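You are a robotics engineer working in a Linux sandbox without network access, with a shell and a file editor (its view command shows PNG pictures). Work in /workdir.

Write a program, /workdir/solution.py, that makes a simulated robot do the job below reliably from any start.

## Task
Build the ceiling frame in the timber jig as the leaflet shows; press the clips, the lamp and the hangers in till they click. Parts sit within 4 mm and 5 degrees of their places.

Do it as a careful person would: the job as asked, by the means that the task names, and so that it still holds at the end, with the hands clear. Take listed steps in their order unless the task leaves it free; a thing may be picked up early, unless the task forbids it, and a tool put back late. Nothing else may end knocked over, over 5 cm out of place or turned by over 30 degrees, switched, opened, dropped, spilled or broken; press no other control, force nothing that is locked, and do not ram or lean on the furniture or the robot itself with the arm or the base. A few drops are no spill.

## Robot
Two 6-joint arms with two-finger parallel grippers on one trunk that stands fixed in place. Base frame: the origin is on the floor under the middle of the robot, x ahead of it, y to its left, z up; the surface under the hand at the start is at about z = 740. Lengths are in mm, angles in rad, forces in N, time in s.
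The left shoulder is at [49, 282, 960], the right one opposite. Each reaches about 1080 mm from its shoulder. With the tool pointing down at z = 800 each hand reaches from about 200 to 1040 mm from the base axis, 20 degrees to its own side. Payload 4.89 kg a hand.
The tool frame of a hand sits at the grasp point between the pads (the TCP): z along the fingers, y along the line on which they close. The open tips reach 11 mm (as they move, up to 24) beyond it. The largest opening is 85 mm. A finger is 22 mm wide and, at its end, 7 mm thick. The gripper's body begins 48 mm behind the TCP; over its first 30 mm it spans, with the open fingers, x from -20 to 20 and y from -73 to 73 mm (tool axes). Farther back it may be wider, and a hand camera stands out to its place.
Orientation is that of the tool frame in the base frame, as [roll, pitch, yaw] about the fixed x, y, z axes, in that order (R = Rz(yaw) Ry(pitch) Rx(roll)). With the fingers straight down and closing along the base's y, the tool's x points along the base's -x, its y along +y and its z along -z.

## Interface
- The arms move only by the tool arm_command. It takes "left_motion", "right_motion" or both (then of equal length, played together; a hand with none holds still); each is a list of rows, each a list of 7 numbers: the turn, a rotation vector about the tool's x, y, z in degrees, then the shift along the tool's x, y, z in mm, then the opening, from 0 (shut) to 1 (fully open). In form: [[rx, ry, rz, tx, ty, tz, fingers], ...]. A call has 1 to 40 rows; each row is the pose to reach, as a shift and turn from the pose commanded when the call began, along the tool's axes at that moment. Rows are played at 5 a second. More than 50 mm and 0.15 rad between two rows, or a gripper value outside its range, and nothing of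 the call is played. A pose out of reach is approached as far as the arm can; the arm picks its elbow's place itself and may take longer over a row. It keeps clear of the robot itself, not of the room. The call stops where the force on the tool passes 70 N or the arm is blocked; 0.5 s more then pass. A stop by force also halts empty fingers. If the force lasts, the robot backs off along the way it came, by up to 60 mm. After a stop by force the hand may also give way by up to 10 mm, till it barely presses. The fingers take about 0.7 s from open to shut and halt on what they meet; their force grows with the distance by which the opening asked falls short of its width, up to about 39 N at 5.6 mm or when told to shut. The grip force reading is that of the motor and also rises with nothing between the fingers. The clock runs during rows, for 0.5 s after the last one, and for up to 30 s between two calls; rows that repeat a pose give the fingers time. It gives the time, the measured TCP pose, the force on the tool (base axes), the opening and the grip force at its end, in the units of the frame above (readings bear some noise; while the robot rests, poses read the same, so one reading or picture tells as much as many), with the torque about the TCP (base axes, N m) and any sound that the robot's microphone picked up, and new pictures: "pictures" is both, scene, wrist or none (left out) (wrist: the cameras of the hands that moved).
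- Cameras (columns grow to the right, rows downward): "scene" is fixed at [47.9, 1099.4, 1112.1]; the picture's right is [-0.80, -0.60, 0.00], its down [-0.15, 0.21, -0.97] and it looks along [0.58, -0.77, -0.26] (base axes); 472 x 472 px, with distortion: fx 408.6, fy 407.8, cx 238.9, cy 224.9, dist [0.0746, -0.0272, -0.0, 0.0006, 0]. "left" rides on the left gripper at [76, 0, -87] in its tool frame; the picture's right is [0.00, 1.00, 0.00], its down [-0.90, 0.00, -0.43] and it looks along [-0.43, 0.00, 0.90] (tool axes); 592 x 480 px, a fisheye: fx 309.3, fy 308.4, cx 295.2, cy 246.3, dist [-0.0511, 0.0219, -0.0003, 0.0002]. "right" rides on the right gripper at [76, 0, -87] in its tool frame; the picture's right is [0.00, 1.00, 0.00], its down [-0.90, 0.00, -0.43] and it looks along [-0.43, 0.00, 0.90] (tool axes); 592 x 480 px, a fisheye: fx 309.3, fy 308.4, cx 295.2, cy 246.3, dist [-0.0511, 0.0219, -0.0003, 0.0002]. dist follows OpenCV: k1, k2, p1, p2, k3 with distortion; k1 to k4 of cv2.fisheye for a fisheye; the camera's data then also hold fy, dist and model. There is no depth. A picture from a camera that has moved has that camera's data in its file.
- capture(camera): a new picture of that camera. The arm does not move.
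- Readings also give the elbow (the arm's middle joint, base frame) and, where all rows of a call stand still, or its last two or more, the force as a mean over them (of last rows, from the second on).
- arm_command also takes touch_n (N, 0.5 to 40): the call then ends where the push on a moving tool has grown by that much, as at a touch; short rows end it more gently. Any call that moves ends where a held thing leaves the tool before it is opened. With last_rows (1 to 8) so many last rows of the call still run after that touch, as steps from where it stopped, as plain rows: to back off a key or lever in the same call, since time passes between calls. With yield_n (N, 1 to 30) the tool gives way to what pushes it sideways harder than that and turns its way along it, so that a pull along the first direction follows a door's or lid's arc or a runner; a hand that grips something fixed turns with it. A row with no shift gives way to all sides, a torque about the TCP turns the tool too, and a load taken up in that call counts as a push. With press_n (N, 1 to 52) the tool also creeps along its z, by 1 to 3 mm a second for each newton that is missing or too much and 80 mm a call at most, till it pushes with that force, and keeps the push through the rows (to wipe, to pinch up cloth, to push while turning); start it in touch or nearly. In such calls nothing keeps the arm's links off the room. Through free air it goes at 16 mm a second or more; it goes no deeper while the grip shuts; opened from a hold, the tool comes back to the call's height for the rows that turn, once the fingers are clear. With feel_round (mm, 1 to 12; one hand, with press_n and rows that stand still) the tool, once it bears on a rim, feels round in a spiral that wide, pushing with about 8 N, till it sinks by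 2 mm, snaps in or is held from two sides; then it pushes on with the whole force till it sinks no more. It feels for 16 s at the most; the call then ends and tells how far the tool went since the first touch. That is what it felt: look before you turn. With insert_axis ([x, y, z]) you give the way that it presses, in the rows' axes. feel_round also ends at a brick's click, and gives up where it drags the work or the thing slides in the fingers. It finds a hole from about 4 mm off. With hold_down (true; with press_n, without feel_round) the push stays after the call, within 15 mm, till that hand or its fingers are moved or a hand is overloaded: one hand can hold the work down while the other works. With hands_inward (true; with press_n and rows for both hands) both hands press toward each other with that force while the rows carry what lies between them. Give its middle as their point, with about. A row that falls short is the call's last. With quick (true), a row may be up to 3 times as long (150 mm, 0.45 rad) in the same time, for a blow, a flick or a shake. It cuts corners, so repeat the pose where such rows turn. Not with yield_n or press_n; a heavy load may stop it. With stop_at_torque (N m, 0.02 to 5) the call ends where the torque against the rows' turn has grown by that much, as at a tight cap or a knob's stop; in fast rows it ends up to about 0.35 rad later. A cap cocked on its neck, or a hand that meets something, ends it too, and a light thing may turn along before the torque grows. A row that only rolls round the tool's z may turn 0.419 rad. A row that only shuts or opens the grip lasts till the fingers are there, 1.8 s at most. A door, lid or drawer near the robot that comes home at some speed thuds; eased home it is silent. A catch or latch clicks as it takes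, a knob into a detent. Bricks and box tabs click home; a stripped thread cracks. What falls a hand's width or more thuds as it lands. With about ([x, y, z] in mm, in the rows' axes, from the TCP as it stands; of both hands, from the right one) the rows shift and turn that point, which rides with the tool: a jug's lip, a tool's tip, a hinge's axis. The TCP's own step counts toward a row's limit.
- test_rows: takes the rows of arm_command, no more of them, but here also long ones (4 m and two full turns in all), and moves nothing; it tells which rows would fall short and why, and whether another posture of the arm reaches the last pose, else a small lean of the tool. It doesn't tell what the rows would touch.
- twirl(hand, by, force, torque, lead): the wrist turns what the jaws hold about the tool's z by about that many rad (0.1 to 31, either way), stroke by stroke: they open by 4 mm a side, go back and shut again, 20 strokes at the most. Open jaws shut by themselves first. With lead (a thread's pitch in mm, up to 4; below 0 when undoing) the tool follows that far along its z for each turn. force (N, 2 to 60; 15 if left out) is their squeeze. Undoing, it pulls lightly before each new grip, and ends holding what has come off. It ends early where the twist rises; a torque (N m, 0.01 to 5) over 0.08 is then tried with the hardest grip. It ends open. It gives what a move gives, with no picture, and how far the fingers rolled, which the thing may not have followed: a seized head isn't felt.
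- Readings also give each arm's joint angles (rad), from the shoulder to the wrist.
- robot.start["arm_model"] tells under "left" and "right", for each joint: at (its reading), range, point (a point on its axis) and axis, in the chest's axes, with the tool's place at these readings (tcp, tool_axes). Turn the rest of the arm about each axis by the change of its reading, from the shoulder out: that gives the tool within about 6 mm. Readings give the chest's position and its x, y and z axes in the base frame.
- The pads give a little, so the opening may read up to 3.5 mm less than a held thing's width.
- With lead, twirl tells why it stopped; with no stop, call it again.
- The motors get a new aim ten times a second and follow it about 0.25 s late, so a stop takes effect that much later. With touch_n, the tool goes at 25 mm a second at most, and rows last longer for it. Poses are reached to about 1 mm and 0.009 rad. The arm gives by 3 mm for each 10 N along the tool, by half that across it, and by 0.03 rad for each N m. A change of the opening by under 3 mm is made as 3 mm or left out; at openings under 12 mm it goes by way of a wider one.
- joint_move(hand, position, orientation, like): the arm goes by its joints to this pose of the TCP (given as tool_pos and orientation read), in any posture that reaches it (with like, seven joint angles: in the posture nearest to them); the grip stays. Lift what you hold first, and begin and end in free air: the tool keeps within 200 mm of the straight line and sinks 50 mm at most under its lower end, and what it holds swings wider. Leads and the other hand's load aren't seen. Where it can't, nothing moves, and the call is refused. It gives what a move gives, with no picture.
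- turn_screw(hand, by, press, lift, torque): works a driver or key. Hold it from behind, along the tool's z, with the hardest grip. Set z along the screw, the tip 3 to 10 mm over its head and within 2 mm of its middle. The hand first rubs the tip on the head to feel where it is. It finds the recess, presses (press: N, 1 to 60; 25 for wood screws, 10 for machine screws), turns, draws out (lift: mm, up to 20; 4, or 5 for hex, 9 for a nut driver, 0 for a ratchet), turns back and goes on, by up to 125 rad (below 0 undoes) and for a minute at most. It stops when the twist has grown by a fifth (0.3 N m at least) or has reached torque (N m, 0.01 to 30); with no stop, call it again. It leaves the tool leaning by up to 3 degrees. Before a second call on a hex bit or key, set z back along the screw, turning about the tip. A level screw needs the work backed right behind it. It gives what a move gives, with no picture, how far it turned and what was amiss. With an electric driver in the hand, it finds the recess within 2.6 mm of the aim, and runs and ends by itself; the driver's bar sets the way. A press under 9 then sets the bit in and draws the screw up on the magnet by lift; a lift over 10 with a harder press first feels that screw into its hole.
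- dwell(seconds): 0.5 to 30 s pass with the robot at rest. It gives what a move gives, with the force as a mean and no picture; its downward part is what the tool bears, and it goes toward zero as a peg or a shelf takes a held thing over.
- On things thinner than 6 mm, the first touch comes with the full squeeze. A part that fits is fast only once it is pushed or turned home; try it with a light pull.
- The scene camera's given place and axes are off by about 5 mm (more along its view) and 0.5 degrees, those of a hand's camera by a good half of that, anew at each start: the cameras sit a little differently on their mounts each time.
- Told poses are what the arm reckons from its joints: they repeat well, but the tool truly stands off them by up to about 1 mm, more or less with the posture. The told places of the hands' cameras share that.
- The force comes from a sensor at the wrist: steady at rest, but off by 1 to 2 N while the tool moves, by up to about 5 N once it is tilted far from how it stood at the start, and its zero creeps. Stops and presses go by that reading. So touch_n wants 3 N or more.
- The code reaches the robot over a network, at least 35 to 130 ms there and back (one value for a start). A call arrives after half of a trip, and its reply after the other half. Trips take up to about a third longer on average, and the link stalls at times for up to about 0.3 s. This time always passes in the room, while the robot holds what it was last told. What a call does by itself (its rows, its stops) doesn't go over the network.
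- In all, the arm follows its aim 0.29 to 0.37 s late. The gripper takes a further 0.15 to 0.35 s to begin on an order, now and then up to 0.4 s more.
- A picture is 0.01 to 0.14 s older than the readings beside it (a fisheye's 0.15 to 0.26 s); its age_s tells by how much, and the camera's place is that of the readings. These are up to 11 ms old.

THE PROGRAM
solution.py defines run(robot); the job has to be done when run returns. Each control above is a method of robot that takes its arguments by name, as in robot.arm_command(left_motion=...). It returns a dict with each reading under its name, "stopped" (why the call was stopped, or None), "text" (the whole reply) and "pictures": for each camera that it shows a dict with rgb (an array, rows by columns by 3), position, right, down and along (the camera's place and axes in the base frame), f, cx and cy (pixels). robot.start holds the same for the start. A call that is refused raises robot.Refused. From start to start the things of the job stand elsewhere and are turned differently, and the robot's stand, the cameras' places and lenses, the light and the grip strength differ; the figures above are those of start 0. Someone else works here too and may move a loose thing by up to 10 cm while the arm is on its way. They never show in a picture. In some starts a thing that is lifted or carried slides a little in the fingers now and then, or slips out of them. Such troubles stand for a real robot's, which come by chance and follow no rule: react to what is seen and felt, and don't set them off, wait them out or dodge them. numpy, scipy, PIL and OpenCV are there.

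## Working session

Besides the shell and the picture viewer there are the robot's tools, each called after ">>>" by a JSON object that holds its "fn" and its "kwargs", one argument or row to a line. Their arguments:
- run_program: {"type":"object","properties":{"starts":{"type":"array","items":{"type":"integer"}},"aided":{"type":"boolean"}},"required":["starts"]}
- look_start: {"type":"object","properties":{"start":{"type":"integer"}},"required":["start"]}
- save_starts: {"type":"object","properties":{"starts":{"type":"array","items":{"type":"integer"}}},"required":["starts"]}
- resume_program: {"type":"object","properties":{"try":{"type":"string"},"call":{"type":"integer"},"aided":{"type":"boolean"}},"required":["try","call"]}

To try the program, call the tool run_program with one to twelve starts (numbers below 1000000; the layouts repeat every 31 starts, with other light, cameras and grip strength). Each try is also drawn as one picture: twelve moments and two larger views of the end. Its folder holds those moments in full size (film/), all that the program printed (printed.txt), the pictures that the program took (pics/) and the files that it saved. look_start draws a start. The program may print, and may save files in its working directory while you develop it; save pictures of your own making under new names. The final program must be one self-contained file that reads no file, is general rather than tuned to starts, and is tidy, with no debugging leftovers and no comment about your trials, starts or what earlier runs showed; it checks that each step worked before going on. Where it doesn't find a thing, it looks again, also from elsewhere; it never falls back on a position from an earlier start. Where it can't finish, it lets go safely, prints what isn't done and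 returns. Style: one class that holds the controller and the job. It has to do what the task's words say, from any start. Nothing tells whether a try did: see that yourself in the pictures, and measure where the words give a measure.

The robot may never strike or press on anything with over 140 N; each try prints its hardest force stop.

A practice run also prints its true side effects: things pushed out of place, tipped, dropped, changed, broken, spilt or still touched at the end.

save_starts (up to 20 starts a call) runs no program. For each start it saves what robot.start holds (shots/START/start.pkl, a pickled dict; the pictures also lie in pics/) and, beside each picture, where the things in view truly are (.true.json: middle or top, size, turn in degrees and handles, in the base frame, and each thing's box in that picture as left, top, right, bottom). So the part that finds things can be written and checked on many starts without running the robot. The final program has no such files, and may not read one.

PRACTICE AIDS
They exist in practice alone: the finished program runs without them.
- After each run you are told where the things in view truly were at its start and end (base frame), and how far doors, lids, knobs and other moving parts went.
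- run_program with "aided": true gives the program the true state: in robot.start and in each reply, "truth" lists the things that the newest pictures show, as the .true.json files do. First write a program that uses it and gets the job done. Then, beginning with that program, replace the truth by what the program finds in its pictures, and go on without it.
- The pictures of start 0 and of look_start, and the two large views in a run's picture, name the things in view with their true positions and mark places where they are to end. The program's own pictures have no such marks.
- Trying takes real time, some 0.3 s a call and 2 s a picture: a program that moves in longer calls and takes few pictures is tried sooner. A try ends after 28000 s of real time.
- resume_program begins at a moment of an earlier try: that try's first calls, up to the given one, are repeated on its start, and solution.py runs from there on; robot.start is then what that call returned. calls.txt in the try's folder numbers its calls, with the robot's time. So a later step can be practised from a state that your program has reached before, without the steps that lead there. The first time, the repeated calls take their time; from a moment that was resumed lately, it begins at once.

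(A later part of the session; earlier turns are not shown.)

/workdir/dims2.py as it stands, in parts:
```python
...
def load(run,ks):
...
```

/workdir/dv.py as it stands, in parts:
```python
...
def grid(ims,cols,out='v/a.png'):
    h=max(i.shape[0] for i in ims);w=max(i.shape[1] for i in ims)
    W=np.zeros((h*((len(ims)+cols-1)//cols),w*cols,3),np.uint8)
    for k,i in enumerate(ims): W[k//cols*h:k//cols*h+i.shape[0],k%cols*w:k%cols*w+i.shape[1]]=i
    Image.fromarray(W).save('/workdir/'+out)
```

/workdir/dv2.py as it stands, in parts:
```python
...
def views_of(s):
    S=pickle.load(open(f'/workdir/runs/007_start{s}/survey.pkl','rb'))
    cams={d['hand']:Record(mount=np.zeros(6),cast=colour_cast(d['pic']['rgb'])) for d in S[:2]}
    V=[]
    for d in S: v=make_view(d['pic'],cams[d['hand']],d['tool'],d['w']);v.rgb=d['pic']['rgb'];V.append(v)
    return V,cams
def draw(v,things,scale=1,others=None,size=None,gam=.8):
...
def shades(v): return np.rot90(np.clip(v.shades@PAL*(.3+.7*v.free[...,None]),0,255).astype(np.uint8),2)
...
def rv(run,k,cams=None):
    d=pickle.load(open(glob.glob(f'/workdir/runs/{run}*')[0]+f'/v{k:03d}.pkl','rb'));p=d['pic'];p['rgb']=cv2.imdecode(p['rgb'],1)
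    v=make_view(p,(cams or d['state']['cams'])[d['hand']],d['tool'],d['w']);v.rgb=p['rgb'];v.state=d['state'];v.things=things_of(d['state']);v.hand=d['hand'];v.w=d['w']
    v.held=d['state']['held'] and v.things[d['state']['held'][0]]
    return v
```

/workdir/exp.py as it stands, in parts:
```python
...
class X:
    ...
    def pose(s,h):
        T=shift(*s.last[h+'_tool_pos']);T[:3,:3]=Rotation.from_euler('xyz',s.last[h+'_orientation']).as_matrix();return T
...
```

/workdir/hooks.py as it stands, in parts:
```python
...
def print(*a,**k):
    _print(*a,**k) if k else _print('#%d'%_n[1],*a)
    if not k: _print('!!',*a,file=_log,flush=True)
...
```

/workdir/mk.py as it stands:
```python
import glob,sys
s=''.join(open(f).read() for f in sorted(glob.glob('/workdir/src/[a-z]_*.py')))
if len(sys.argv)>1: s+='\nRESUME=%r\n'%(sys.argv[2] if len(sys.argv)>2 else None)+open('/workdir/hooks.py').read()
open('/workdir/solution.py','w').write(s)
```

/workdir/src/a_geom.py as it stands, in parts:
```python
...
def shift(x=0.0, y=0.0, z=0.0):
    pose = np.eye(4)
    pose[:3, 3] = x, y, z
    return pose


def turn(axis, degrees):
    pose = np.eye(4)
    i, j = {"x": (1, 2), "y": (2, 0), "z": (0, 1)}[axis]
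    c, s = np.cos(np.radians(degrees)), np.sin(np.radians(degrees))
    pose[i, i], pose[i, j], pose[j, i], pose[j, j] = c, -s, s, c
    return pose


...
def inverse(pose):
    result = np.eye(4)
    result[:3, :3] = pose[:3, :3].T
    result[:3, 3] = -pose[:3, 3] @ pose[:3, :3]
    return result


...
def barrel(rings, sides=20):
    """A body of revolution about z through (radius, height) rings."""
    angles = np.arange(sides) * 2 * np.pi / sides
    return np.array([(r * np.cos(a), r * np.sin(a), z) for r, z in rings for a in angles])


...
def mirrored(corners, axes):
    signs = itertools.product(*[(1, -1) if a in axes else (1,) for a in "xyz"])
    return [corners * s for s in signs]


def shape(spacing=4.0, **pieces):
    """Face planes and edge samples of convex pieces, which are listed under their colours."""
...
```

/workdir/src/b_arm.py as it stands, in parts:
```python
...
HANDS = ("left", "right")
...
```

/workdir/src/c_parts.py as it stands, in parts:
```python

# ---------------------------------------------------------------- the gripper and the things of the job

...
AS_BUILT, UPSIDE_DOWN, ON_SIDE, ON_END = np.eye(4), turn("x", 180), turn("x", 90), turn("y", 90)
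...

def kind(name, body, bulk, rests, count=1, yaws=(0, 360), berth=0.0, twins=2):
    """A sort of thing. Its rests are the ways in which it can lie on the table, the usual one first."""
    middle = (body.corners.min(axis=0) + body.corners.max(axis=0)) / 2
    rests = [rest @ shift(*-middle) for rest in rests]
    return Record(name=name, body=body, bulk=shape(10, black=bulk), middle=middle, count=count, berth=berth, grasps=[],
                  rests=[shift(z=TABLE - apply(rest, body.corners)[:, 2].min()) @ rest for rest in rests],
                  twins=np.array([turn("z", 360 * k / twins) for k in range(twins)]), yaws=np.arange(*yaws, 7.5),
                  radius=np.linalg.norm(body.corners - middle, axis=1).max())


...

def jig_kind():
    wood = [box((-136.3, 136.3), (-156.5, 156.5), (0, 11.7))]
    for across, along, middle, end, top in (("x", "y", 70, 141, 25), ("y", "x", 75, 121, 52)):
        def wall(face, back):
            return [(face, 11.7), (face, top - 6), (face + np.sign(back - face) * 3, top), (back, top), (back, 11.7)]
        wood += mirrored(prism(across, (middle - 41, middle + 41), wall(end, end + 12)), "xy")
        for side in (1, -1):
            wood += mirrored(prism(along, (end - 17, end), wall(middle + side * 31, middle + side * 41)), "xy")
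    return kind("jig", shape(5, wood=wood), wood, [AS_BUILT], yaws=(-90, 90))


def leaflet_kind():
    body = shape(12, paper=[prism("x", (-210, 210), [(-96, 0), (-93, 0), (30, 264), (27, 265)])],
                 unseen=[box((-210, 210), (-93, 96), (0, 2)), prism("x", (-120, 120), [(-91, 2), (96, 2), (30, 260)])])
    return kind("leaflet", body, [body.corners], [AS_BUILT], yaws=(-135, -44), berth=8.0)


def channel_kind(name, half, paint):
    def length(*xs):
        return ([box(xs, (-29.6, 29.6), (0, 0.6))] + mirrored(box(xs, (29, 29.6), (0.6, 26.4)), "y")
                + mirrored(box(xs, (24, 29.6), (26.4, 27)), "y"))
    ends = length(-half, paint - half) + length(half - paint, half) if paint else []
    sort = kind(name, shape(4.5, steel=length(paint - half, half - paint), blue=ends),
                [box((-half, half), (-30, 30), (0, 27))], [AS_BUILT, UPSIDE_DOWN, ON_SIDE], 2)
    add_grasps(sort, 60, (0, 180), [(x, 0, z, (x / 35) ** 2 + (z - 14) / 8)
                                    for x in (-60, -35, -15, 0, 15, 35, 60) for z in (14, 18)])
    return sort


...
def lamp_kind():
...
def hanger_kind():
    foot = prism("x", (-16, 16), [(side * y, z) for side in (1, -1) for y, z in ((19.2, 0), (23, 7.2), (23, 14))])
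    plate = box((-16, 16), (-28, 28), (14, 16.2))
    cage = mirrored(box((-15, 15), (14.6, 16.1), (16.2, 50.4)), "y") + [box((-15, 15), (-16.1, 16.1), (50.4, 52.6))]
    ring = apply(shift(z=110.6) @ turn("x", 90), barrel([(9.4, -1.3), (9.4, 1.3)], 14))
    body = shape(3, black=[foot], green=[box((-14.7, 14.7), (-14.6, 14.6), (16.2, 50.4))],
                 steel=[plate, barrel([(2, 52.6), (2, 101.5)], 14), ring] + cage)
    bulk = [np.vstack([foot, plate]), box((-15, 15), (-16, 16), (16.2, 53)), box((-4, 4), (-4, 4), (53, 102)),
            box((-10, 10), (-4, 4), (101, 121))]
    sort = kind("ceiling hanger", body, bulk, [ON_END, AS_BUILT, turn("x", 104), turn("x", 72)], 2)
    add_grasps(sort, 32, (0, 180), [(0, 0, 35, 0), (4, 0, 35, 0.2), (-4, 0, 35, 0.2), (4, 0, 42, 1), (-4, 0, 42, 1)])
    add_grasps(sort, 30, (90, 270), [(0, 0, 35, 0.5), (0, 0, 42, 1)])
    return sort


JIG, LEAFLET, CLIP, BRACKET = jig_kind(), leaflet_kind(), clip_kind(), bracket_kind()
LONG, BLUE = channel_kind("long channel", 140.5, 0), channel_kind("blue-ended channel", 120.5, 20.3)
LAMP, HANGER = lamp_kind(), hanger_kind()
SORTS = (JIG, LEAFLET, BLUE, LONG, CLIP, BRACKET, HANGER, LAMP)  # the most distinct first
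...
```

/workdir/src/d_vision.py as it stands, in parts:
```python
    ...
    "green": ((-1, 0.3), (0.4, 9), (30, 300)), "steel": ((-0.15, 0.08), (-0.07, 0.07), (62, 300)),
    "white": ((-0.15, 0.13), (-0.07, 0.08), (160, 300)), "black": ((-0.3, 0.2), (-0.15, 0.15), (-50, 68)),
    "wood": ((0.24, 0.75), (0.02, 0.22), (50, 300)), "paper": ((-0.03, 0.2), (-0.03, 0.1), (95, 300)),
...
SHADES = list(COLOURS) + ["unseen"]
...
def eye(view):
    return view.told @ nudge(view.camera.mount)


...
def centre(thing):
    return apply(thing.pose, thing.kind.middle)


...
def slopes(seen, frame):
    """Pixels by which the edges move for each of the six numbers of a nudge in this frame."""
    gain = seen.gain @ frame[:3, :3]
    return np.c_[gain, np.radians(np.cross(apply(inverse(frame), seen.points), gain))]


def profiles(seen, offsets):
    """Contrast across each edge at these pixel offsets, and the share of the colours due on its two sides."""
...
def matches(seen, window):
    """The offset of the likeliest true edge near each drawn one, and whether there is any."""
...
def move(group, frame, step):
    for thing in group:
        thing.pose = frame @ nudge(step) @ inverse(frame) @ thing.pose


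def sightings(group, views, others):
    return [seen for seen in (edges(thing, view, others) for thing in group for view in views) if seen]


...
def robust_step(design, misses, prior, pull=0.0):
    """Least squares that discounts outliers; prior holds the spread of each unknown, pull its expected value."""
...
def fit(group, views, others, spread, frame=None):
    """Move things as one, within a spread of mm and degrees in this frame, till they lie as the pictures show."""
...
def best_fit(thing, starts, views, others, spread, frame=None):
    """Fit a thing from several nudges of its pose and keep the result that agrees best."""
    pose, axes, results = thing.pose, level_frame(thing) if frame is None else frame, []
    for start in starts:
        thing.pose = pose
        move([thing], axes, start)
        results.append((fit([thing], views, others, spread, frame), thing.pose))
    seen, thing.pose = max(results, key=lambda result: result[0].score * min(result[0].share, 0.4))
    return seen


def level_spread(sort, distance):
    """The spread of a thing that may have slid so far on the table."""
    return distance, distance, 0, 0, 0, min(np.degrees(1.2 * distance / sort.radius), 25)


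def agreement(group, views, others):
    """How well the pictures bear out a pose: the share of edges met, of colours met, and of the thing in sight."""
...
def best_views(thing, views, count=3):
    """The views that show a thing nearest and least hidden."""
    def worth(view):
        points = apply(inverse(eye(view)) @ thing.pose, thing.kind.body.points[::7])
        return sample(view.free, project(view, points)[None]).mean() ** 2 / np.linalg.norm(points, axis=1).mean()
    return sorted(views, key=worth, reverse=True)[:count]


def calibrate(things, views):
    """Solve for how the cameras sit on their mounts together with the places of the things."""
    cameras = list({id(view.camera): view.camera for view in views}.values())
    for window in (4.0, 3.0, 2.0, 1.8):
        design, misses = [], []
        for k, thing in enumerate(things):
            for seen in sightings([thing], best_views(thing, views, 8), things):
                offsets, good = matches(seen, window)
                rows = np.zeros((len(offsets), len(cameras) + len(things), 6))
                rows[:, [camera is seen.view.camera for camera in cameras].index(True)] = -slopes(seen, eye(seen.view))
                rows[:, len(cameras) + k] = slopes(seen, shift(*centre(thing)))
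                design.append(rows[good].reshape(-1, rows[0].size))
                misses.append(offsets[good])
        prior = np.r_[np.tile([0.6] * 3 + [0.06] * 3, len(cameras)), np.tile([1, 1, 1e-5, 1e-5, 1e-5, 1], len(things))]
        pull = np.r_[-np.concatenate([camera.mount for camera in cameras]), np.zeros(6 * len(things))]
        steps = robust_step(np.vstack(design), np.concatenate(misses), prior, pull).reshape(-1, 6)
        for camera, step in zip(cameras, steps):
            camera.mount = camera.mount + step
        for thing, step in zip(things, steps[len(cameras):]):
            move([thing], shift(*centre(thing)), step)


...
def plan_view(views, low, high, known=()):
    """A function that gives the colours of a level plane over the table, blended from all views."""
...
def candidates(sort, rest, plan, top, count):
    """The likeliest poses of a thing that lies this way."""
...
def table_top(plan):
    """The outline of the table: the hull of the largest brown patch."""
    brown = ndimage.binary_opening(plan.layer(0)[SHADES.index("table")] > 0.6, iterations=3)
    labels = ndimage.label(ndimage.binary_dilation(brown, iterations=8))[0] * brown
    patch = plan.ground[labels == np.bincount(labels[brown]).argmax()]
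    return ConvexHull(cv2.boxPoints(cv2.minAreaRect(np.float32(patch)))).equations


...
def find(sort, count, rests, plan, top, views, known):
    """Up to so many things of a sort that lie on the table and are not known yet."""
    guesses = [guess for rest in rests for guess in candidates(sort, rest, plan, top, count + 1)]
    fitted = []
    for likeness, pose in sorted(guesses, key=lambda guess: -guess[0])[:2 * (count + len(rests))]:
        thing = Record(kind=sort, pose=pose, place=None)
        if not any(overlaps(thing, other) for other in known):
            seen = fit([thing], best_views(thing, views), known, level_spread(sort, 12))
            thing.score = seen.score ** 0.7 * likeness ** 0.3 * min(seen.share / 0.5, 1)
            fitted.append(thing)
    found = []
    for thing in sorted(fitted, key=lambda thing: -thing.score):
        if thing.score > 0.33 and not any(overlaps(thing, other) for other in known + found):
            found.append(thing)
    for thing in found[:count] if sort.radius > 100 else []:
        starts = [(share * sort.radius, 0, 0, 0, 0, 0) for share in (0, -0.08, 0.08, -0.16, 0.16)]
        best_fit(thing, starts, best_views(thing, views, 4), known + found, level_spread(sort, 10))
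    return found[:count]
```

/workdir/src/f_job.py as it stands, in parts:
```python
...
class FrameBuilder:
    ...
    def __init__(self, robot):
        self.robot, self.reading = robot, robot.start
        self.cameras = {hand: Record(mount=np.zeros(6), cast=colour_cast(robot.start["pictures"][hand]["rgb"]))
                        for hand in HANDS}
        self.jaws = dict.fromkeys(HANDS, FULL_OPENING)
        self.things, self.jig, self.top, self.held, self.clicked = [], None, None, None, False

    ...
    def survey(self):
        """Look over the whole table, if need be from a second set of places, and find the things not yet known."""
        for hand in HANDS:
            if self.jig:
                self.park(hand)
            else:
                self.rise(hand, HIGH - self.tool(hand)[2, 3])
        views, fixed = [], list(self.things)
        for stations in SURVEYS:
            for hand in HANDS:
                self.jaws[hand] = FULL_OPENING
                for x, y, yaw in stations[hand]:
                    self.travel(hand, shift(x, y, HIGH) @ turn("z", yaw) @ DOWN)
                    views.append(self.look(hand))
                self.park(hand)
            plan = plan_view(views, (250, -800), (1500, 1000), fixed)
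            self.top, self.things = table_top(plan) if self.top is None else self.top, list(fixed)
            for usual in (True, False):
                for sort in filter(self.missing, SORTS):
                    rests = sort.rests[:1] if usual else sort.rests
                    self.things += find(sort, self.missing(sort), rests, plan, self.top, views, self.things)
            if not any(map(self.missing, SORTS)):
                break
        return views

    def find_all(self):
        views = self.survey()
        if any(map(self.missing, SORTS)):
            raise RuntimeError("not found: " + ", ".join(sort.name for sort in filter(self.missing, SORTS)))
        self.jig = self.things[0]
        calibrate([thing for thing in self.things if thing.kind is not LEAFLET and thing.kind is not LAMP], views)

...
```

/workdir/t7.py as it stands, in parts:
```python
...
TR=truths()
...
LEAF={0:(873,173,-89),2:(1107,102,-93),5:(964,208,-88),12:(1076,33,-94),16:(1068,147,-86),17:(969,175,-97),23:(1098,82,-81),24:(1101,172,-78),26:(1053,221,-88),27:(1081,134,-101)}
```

```bash
cd /workdir && export OMP_NUM_THREADS=1 OPENBLAS_NUM_THREADS=1 && python - <<'E'
def edit(f,*pairs):
    s=open(f).read()
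    for a,b in pairs:
        assert s.count(a)==1,(s.count(a),a)
        s=s.replace(a,b)
    open(f,'w').write(s)
open('ed.py','w').write('''def edit(f,*pairs):
    f='/workdir/'+f;s=open(f).read()
    for a,b in pairs:
        assert s.count(a)==1,(s.count(a),a)
        s=s.replace(a,b)
    open(f,'w').write(s)
def between(f,a,b,new):
    f='/workdir/'+f;s=open(f).read();i=s.index(a);j=s.index(b,i+1) if b else len(s)
    open(f,'w').write(s[:i]+new+s[j:])
''')
from ed import between
edit('src/c_parts.py',
('''def kind(name, body, bulk, rests, count=1, yaws=(0, 360), berth=0.0, twins=2):''','''def kind(name, body, bulk, rests, count=1, yaws=(0, 360), berth=0.0, twins=2, doubt=0):'''),
('''The sort''' if 0 else '''    """A sort of thing. Its rests are the ways in which it can lie on the table, the usual one first."""''',
'''    """A sort of thing. Rests: the ways in which it can lie, the usual one first. Berth: room that is left round it.

    Twins: how many turns about z leave it the same. Doubt: how far a first guess may be off along its length.
    """'''),
("count=count, berth=berth, grasps=[],","count=count, berth=berth,\n                  doubt=doubt, grasps=[],"),
("yaws=(-135, -44), berth=8.0)","yaws=(-135, -44), berth=8.0, doubt=176)"),
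("[AS_BUILT, UPSIDE_DOWN, ON_SIDE], 2)","[AS_BUILT, UPSIDE_DOWN, ON_SIDE], 2, doubt=22)"),
("def jig_kind():",'''def fingertips_kind():
    """The outline that the fully open fingertips show to the hand's camera."""
    near = [(11, y, z) for y, z in ((43.1, -27.3), (48.4, -27.3), (43, 5), (47.9, 5))]
    far = [(-11, y, z) for y, z in ((42.1, -27.3), (48.4, -27.3), (42.3, 10.6), (47.9, 10.6))]
    pieces = mirrored(np.array(near + far) + (0.25, 0, 0), "y")
    return kind("fingertips", shape(1.5, black=pieces), pieces, [])


def jig_kind():'''),
("LAMP, HANGER = lamp_kind(), hanger_kind()","LAMP, HANGER, FINGERTIPS = lamp_kind(), hanger_kind(), fingertips_kind()"))
between('src/d_vision.py','def calibrate','# ------------------','''def sight_fingers(camera, views):
    """Correct a camera's place by the open fingers, which alone stay sharp in the mean of its pictures."""
    own = [view for view in views if view.camera is camera]
    view = Record(**vars(own[0]))
    view.tone, view.shades = np.mean([v.tone for v in own], axis=0), np.mean([v.shades for v in own], axis=0)
    view.told, view.free = inverse(view.tool) @ view.told, np.ones_like(view.free)
    for spread in ((6, 6, 9, 0, 0, 0), (2, 2, 3, 0, 0, 0)):
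        tips = Record(kind=FINGERTIPS, pose=np.eye(4))
        fit([tips], [view], [], spread, eye(view))
        camera.mount[:3] -= tips.pose[:3, 3] @ eye(view)[:3, :3]
    return view


def calibrate(things, views, finger_views):
    """Solve for how the cameras sit on their mounts together with the places of the things."""
    cameras = [view.camera for view in finger_views]
    tips = Record(kind=FINGERTIPS, pose=np.eye(4))
    for window in (4.0, 3.0, 2.0, 1.8):
        design, misses = [], []
        for k, thing in enumerate(things + [tips]):
            for seen in (sightings([tips], finger_views, []) if thing is tips
                         else sightings([thing], best_views(thing, views, 8), things)):
                offsets, good = matches(seen, window)
                rows = np.zeros((len(offsets), len(cameras) + len(things), 6))
                rows[:, [camera is seen.view.camera for camera in cameras].index(True)] = -slopes(seen, eye(seen.view))
                if thing is not tips:
                    rows[:, len(cameras) + k] = slopes(seen, shift(*centre(thing)))
                copies = 6 if thing is tips else 1
                design += [rows[good].reshape(-1, rows[0].size)] * copies
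                misses += [offsets[good]] * copies
        prior = np.r_[np.tile([0.6] * 3 + [0.06] * 3, len(cameras)), np.tile([1, 1, 1e-5, 1e-5, 1e-5, 1], len(things))]
        pull = np.r_[-np.concatenate([camera.mount for camera in cameras]), np.zeros(6 * len(things))]
        steps = robust_step(np.vstack(design), np.concatenate(misses), prior, pull).reshape(-1, 6)
        for camera, step in zip(cameras, steps):
            camera.mount = camera.mount + step
        for thing, step in zip(things, steps[len(cameras):]):
            move([thing], shift(*centre(thing)), step)


''')
edit('src/d_vision.py',('''    for thing in found[:count] if sort.radius > 100 else []:
        starts = [(share * sort.radius, 0, 0, 0, 0, 0) for share in (0, -0.08, 0.08, -0.16, 0.16)]
        best_fit(thing, starts, best_views(thing, views, 4), known + found, level_spread(sort, 10))''','''    for thing in found[:count] if sort.doubt else []:
        starts = [(x, 0, 0, 0, 0, 0) for x in range(-sort.doubt, sort.doubt + 1, 22)]
        best_fit(thing, starts, best_views(thing, views, 4), known + found, level_spread(sort, 12))'''))
edit('src/f_job.py',('''            plan = plan_view(views, (250, -800), (1500, 1000), fixed)
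''','''            if not self.jig:
                self.fingers = [sight_fingers(camera, views) for camera in self.cameras.values()]
            plan = plan_view(views, (250, -800), (1500, 1000), fixed)
'''),
("        calibrate([thing for thing in self.things if thing.kind is not LEAFLET and thing.kind is not LAMP], views)",
"        firm = [thing for thing in self.things if thing.kind is not LEAFLET and thing.kind is not LAMP]\n        calibrate(firm, views, self.fingers)"),
("self.things, self.jig, self.top, self.held, self.clicked = [], None, None, None, False","self.things, self.fingers, self.clicked = [], [], False\n        self.jig = self.top = self.held = None"))
E
cat > t11.py <<'E'
from dv2 import *
LEAF.update({1:(1033,104,-83)})
for a in sys.argv[1:]:
    t0=time.time()
    if '_' in a:
        s=int(a.split('start')[1])%31;V=[rv(a,k) for k in range(8)];c={h:Record(mount=np.zeros(6)) for h in HANDS}
        for v in V: v.camera=c[v.hand]
    else: s=int(a);V,c=views_of(s)
    FV=[sight_fingers(m,V) for m in c.values()];m1=[m.mount[:3].copy() for m in c.values()]
    plan=plan_view(V,(250,-800),(1500,1000));top=table_top(plan);known=[];o=[]
    for K in SORTS: known+=find(K,K.count,K.rests[:1],plan,top,V,known)
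    calibrate([t for t in known if t.kind not in(LEAFLET,LAMP)],V,FV);E=[]
    for t in known:
        K=t.kind;tr=[(c_,y) for n,c_,y,_ in TR[s] if n==K.name]+([(np.array(LEAF[s]),LEAF[s][2])] if K is LEAFLET and s in LEAF else [])
        p=centre(t);yaw=np.degrees(np.arctan2(t.pose[1,0],t.pose[0,0]));bad=False
        if tr:
            c_,y=min(tr,key=lambda a:np.linalg.norm(a[0][:2]-p[:2]));bad=np.linalg.norm(p[:2]-c_[:2])>6 or (K not in(LAMP,HANGER) and abs((yaw-y+90)%180-90)>2)
            if K in(CLIP,LONG,BLUE): E.append(p[:2]-c_[:2])
        if bad or t.score<.42: o.append(K.name[:3]+'%.0f'%(100*t.score)+('!(%.0f,%.0f)'%(*(p-c_)[:2],) if bad else ''))
    if len(known)<14: o.append('MISSING')
    print(a,'%.0fs'%(time.time()-t0),*o,*[m.mount for m in c.values()],np.sqrt(np.mean(np.square(E))).round(1));pickle.dump([(t.kind.name,t.pose) for t in known],open(f'v/found{s}.pkl','wb'))
E
(python t11.py 0 011_start0 2 011_start2 5 011_start5 8 011_start1 > o1 &  python t11.py 12 008_start12 16 17 19 23 24 26 27 > o2; wait; cat o1 o2)
```

```text
0 16s [ 0.68  0.33  2.19 -0.24  0.13 -0.26] [ 1.79  0.64 -0.43 -0.28 -0.11 -0.15] 0.3
011_start0 15s [ 0.49  0.83  2.12 -0.08  0.28 -0.34] [ 1.83  0.8  -0.49 -0.21 -0.04 -0.09] 0.8
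2 16s cei40 [ 1.87  2.27 -7.9  -0.15  0.07 -0.2 ] [ 2.63  0.9  -2.   -0.16 -0.13 -0.27] 1.2
011_start2 14s cei40 MISSING [ 1.86  2.27 -7.87 -0.19  0.05 -0.11] [ 2.33  0.98 -2.15 -0.07 -0.09 -0.16] 1.0
5 14s lon70!(1,6) [-2.13  3.2   3.42 -0.1   0.18  0.07] [-4.23  3.41 -1.51 -0.08 -0.14 -0.15] 1.8
011_start5 14s [-2.6   4.05  2.95  0.19  0.4  -0.1 ] [-4.67  3.15 -1.09 -0.13  0.07 -0.21] 1.2
8 16s [-1.92  0.23 -1.04  0.01 -0.07 -0.15] [ 1.17  3.09 -2.92 -0.19  0.2  -0.23] 0.9
011_start1 14s [-0.46 -0.48 -0.23 -0.2   0.07  0.33] [ 2.2  -0.49  1.99  0.45  0.01 -0.17] 0.6
12 16s [-1.15 -1.48 -2.73  0.01 -0.25  0.29] [ 1.77  0.63 -2.49 -0.02  0.07 -0.22] 0.9
008_start12 14s lea50!(12,139) [-1.1  -1.63 -2.99  0.08 -0.19  0.23] [ 1.75  0.39 -2.4   0.03  0.06 -0.19] 0.8
16 16s [-0.17  4.2   3.15 -0.21 -0.06  0.06] [ 1.07  0.59  0.99 -0.05  0.16 -0.11] 1.1
17 15s [ 0.51 -0.49  2.11 -0.15  0.01  0.18] [ 2.29  2.05  3.61  0.01 -0.17 -0.05] 1.7
19 15s cei40 [ 2.6   0.99  3.2  -0.09  0.    0.15] [ 1.53 -0.66  1.54 -0.3   0.35 -0.05] 0.7
23 15s [-1.71  4.6  -0.91 -0.14  0.12  0.14] [-0.47  3.66 -7.   -0.19 -0.19 -0.11] 1.1
24 16s cei39 [ 0.09 -0.07 -0.47 -0.16 -0.31 -0.05] [-3.66  2.88 -3.92 -0.1  -0.29 -0.23] 0.8
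26 14s [ 1.93 -0.9  -5.19  0.03 -0.06  0.08] [-1.22  5.86  1.77 -0.22 -0.16 -0.31] 1.0
27 15s [ 3.37  0.12 -1.41 -0.06 -0.   -0.03] [ 1.    3.22  5.55 -0.18  0.17 -0.24] 0.7
```

```bash
cd /workdir && export OMP_NUM_THREADS=1 OPENBLAS_NUM_THREADS=1 && cat > t24.py <<'E'
from dv2 import *
V=[rv('008',k) for k in range(9)];c=V[8].state['cams'];V=V[:8]
for v in V: v.camera=c[v.hand]
P=[p for n,p in pickle.load(open('v/found12.pkl','rb')) if n=='leaflet'][0];t=Record(kind=LEAFLET,pose=P);print(centre(t))
B=best_views(t,V,4);print([[v is b for v in V].index(True) for b in B])
for x in range(-44,200,22):
    t.pose=P@shift(x);r=fit([t],B,[],level_spread(LEAFLET,12));r2=agreement([t],V,[]);print(centre(t),'%.2f %.2f %.2f'%(r.edges,r.colours,r.share),'| %.2f %.2f %.2f'%(r2.edges,r2.colours,r2.share))
t.pose=shift(1076,33)@turn('z',-94)@LEAFLET.rests[0];grid([draw(V[k],[t],.8,others=[]) for k in (0,2,3,5,6,7)],3)
E
python t24.py
```

```text
[1088.12  172.29  872.5 ]
[3, 6, 0, 2]
[1091.8   228.77  872.5 ] 0.47 0.60 0.42 | 0.44 0.55 0.42
[1089.97  200.48  872.5 ] 0.49 0.67 0.44 | 0.43 0.66 0.44
[1088.19  173.28  872.5 ] 0.74 0.78 0.46 | 0.66 0.79 0.46
[1086.66  147.29  872.5 ] 0.68 0.77 0.31 | 0.59 0.75 0.31
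[1085.95  134.57  872.5 ] 0.73 0.71 0.32 | 0.65 0.65 0.32
[1083.64   97.37  872.5 ] 0.67 0.69 0.37 | 0.61 0.67 0.37
[1083.66   97.23  872.5 ] 0.67 0.69 0.37 | 0.61 0.67 0.37
[1081.42   61.36  872.5 ] 0.55 0.77 0.40 | 0.50 0.84 0.40
[1079.58   32.4   872.5 ] 0.75 0.97 0.37 | 0.73 0.98 0.37
[1079.63   32.24  872.5 ] 0.76 0.98 0.37 | 0.74 0.98 0.37
[1077.15   -9.15  872.5 ] 0.54 0.94 0.34 | 0.49 0.78 0.34
[1076.06  -26.35  872.5 ] 0.59 0.85 0.34 | 0.48 0.70 0.34
```

```bash
cd /workdir && export OMP_NUM_THREADS=1 OPENBLAS_NUM_THREADS=1 && sed -i 's/doubt=176/doubt=242/' src/c_parts.py && sed -i 's/min(result\[0\].share, 0.4)/min(result[0].share, 0.25)/' src/d_vision.py && cat > t25.py <<'E'
from dv2 import *
for run,n in (('011_start2',16),('011_start1',8),('011_start5',8),('008',8)):
    st=rv(run,n);c=st.state['cams'];V=[rv(run,k,c) for k in range(8)];T=st.things
    plan=plan_view(V,(250,-800),(1500,1000));top=st.state['top']
    for K in (HANGER,LAMP):
        G=candidates(K,K.rests[0],plan,top,K.count+1);o=[]
        for l,p in G:
            t=Record(kind=K,pose=p);B=best_views(t,V);r=fit([t],B,[u for u in T if u.kind is not K],level_spread(K,12))
            true=min(np.linalg.norm(centre(t)-centre(u)) for u in T if u.kind is K)<8
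            d={}
            for e in sightings([t],B,[]):
                _,b,a=profiles(e,np.zeros(1));due=np.c_[b[:,0,0],a[:,0,1]]
                for k in set(e.shades.ravel()): d.setdefault(SHADES[k],[]).extend(due[e.shades==k])
            o.append(f"{'T' if true else 'f'} l{l:.2f} e{r.edges:.2f} c{r.colours:.2f} s{r.share:.2f} "+' '.join(f'{k[0]}{np.mean(x):.2f}' for k,x in sorted(d.items()) if k!='unseen'))
        print(run,K.name[:4],' | '.join(o))
E
python t25.py
```

```text
011_start2 ceil T l0.48 e0.71 c0.20 s0.98 b0.35 g0.73 s0.06 | f l0.32 e0.45 c0.11 s0.90 b0.01 g0.63 s0.15 | f l0.31 e0.41 c0.04 s0.31 b0.65 g0.00 s0.32
011_start2 spot T l0.63 e0.65 c0.42 s1.00 b0.49 s0.30 | f l0.35 e0.42 c0.26 s0.97 b0.08 s0.80
011_start1 ceil T l0.57 e0.81 c0.41 s1.00 b0.53 g0.93 s0.22 | T l0.54 e0.65 c0.32 s1.00 b0.39 g0.87 s0.16 | f l0.36 e0.44 c0.16 s1.00 b0.05 g0.83 s0.10
011_start1 spot T l0.62 e0.73 c0.47 s1.00 b0.62 s0.27 | f l0.33 e0.31 c0.37 s0.65 b0.09 s0.76 | f l0.27 e0.37 c0.47 s0.69 b0.18 s0.73
011_start5 ceil T l0.57 e0.68 c0.36 s1.00 b0.42 g0.88 s0.19 | T l0.45 e0.77 c0.33 s1.00 b0.18 g0.89 s0.22 | f l0.34 e0.41 c0.15 s1.00 b0.01 g0.84 s0.14
011_start5 spot T l0.61 e0.70 c0.49 s1.00 b0.61 s0.31 | f l0.28 e0.30 c0.19 s0.93 b0.05 s0.63
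008 ceil T l0.54 e0.78 c0.32 s1.00 b0.53 g0.91 s0.14 | T l0.48 e0.69 c0.42 s0.74 b0.59 g0.68 s0.27 | f l0.35 e0.42 c0.13 s1.00 b0.04 g0.90 s0.07
008 spot T l0.59 e0.77 c0.48 s1.00 b0.60 s0.28 | f l0.33 e0.31 c0.09 s0.92 b0.01 s0.57
```

```bash
cd /workdir && export OMP_NUM_THREADS=1 OPENBLAS_NUM_THREADS=1 && python - <<'E'
from ed import *
edit('src/c_parts.py',("steel=[plate, barrel([(2, 52.6), (2, 101.5)], 14), ring] + cage)","unseen=[plate, barrel([(2, 52.6), (2, 101.5)], 14), ring] + cage)"))
edit('src/d_vision.py',('(-0.15, 0.15), (-50, 68))','(-0.15, 0.15), (-50, 98))'))
E
python t25.py;  (python t11.py 0 011_start0 2 011_start2 5 011_start5 8 011_start1 > o1 &  python t11.py 12 008_start12 16 17 19 23 24 26 27 > o2; wait; cat o1 o2 | sed 's/\[.*\]//' | paste - - - -)
```

```text
011_start2 ceil T l0.75 e0.71 c0.61 s0.98 b0.53 g0.73 | f l0.45 e0.39 c0.14 s0.93 b0.03 g0.65 | f l0.38 e0.47 c0.30 s0.27 b0.76 g0.00
011_start2 spot T l0.64 e0.65 c0.48 s1.00 b0.64 s0.31 | f l0.35 e0.27 c0.39 s0.92 b0.18 s0.91 | f l0.28 e0.31 c0.36 s0.93 b0.14 s0.89
011_start1 ceil T l0.73 e0.66 c0.73 s1.00 b0.60 g0.88 | T l0.72 e0.81 c0.78 s1.00 b0.64 g0.93 | f l0.47 e0.45 c0.29 s1.00 b0.10 g0.83
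011_start1 spot T l0.60 e0.65 c0.46 s1.00 b0.63 s0.28 | f l0.39 e0.35 c0.46 s0.74 b0.22 s0.91
011_start5 ceil T l0.82 e0.69 c0.75 s1.00 b0.64 g0.88 | T l0.71 e0.78 c0.79 s1.00 b0.59 g0.89 | f l0.45 e0.43 c0.27 s1.00 b0.06 g0.84
011_start5 spot T l0.60 e0.71 c0.52 s1.00 b0.70 s0.31 | T l0.46 e0.47 c0.53 s1.00 b0.69 s0.34 | f l0.39 e0.20 c0.17 s0.82 b0.29 s0.05
008 ceil T l0.71 e0.69 c0.76 s0.74 b0.77 g0.69 | T l0.70 e0.80 c0.79 s1.00 b0.67 g0.91 | f l0.48 e0.42 c0.29 s1.00 b0.09 g0.90
008 spot T l0.60 e0.77 c0.50 s1.00 b0.64 s0.28 | f l0.38 e0.30 c0.44 s0.88 b0.21 s0.81
0 15s  0.3	011_start0 14s  0.8	2 15s  1.2	011_start2 14s MISSING  1.0
5 15s lon70!(1,6)  1.8	011_start5 15s  1.2	8 17s  0.9	011_start1 15s  0.6
12 15s  1.0	008_start12 13s  0.8	16 15s  1.1	17 15s  1.7
19 15s  0.7	23 16s  1.1	24 17s  0.8	26 17s  0.9
27 17s  0.7			
```

```bash
cd /workdir && python - <<'E'
from ed import *
edit('src/d_vision.py',("""            fitted.append(thing)
""","""            if seen.edges > 0.5 and thing.score > 0.38:
                fitted.append(thing)
"""),("if thing.score > 0.33 and not any(","if not any("))
E
python mk.py dev && python -c "import solution" && rm -f log.txt
```

```text
(no output)
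```

>>> {"fn": "run_program", "kwargs": {
  "starts": [3,4]
}}

```text
start 3: the program ran to its end; ended at 482 s after 278 calls; force stops 0; side effects: cf lamp is still touched; picture: runs/012_start3/film.png
truly, at the start (base frame, mm): long channel middle [690.0, 310.0, 753.0], turned -3.0 degrees; blue-ended channel middle [688.0, 508.0, 753.0], turned 1.0 degrees; long channel middle [697.0, 406.0, 753.0], turned -3.0 degrees; blue-ended channel middle [676.0, -115.0, 753.0], turned 2.0 degrees; lamp bracket middle [865.0, -258.0, 753.0], turned -104.0 degrees; cross clip middle [589.0, -256.0, 760.0], turned -160.0 degrees; cross clip middle [582.0, -359.0, 760.0], turned 87.0 degrees; ceiling hanger middle [740.0, 630.0, 756.0], turned -33.0 degrees; cross clip middle [755.0, -239.0, 760.0], turned -101.0 degrees; cross clip middle [743.0, -355.0, 760.0], turned 64.0 degrees; ceiling hanger middle [888.0, -86.0, 756.0], turned -117.0 degrees; spot lamp middle [918.0, -370.0, 767.0], turned 105.0 degrees
truly, at the end (base frame, mm): long channel middle [665.0, 101.0, 765.0], turned 90.0 degrees; blue-ended channel middle [736.0, 175.0, 792.0], turned 0.0 degrees; long channel middle [805.0, 100.0, 765.0], turned 90.0 degrees; blue-ended channel middle [735.0, 25.0, 792.0], turned 0.0 degrees; lamp bracket middle [735.0, 100.0, 783.0], turned -90.0 degrees; cross clip middle [805.0, 175.0, 788.0], turned -90.0 degrees; cross clip middle [665.0, 26.0, 788.0], turned 90.0 degrees; ceiling hanger middle [740.0, 630.0, 756.0], turned -33.0 degrees; cross clip middle [665.0, 176.0, 788.0], turned -90.0 degrees; cross clip middle [805.0, 25.0, 788.0], turned 90.0 degrees; ceiling hanger middle [888.0, -86.0, 756.0], turned -117.0 degrees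; spot lamp middle [418.0, -619.0, 1036.0], turned 5.0 degrees
#112 long channel: no room for the hand with this hold; looking again
#277 spot lamp: no room for the hand with this hold; looking again
#277 Stopped: no free way. Not done: spot lamp, ceiling hanger, ceiling hanger

start 4: the program ran to its end; ended at 330 s after 150 calls; force stops 0; side effects: none; picture: runs/012_start4/film.png
truly, at the start (base frame, mm): long channel middle [798.0, 321.0, 753.0], turned -5.0 degrees; blue-ended channel middle [755.0, 612.0, 753.0], turned -86.0 degrees; long channel middle [821.0, 425.0, 753.0], turned -3.0 degrees; blue-ended channel middle [757.0, -141.0, 753.0], turned 171.0 degrees; lamp bracket middle [970.0, -170.0, 753.0], turned 127.0 degrees; cross clip middle [702.0, -253.0, 760.0], turned -176.0 degrees; cross clip middle [759.0, -421.0, 760.0], turned 162.0 degrees; ceiling hanger middle [1048.0, 537.0, 756.0], turned -124.0 degrees; cross clip middle [1011.0, -310.0, 760.0], turned -163.0 degrees; cross clip middle [849.0, -280.0, 760.0], turned -104.0 degrees; ceiling hanger middle [960.0, -426.0, 756.0], turned 114.0 degrees; spot lamp middle [661.0, -371.0, 767.0], turned -50.0 degrees
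truly, at the end (base frame, mm): long channel middle [905.0, 101.0, 765.0], turned -90.0 degrees; blue-ended channel middle [755.0, 612.0, 753.0], turned -86.0 degrees; long channel middle [795.0, 184.0, 783.0], turned 73.0 degrees; blue-ended channel middle [757.0, -141.0, 753.0], turned 171.0 degrees; lamp bracket middle [970.0, -170.0, 753.0], turned 127.0 degrees; cross clip middle [702.0, -253.0, 760.0], turned -176.0 degrees; cross clip middle [759.0, -421.0, 760.0], turned 162.0 degrees; ceiling hanger middle [1048.0, 537.0, 756.0], turned -124.0 degrees; cross clip middle [1011.0, -310.0, 760.0], turned -163.0 degrees; cross clip middle [849.0, -280.0, 760.0], turned -104.0 degrees; ceiling hanger middle [960.0, -426.0, 756.0], turned 114.0 degrees; spot lamp middle [661.0, -371.0, 767.0], turned -50.0 degrees
#36 long channel: no free way; looking again
#51 long channel: the lift was stopped; looking again
#74 long channel: no room for the hand with this hold; looking again
#107 long channel: the part slipped out of the fingers; looking again
#150 Stopped: a long channel could not be seated. Not done: long channel, blue-ended channel, blue-ended channel, cross clip, cross clip, cross clip, cross clip, lamp bracket, spot lamp, ceiling hanger, ceiling hanger
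```

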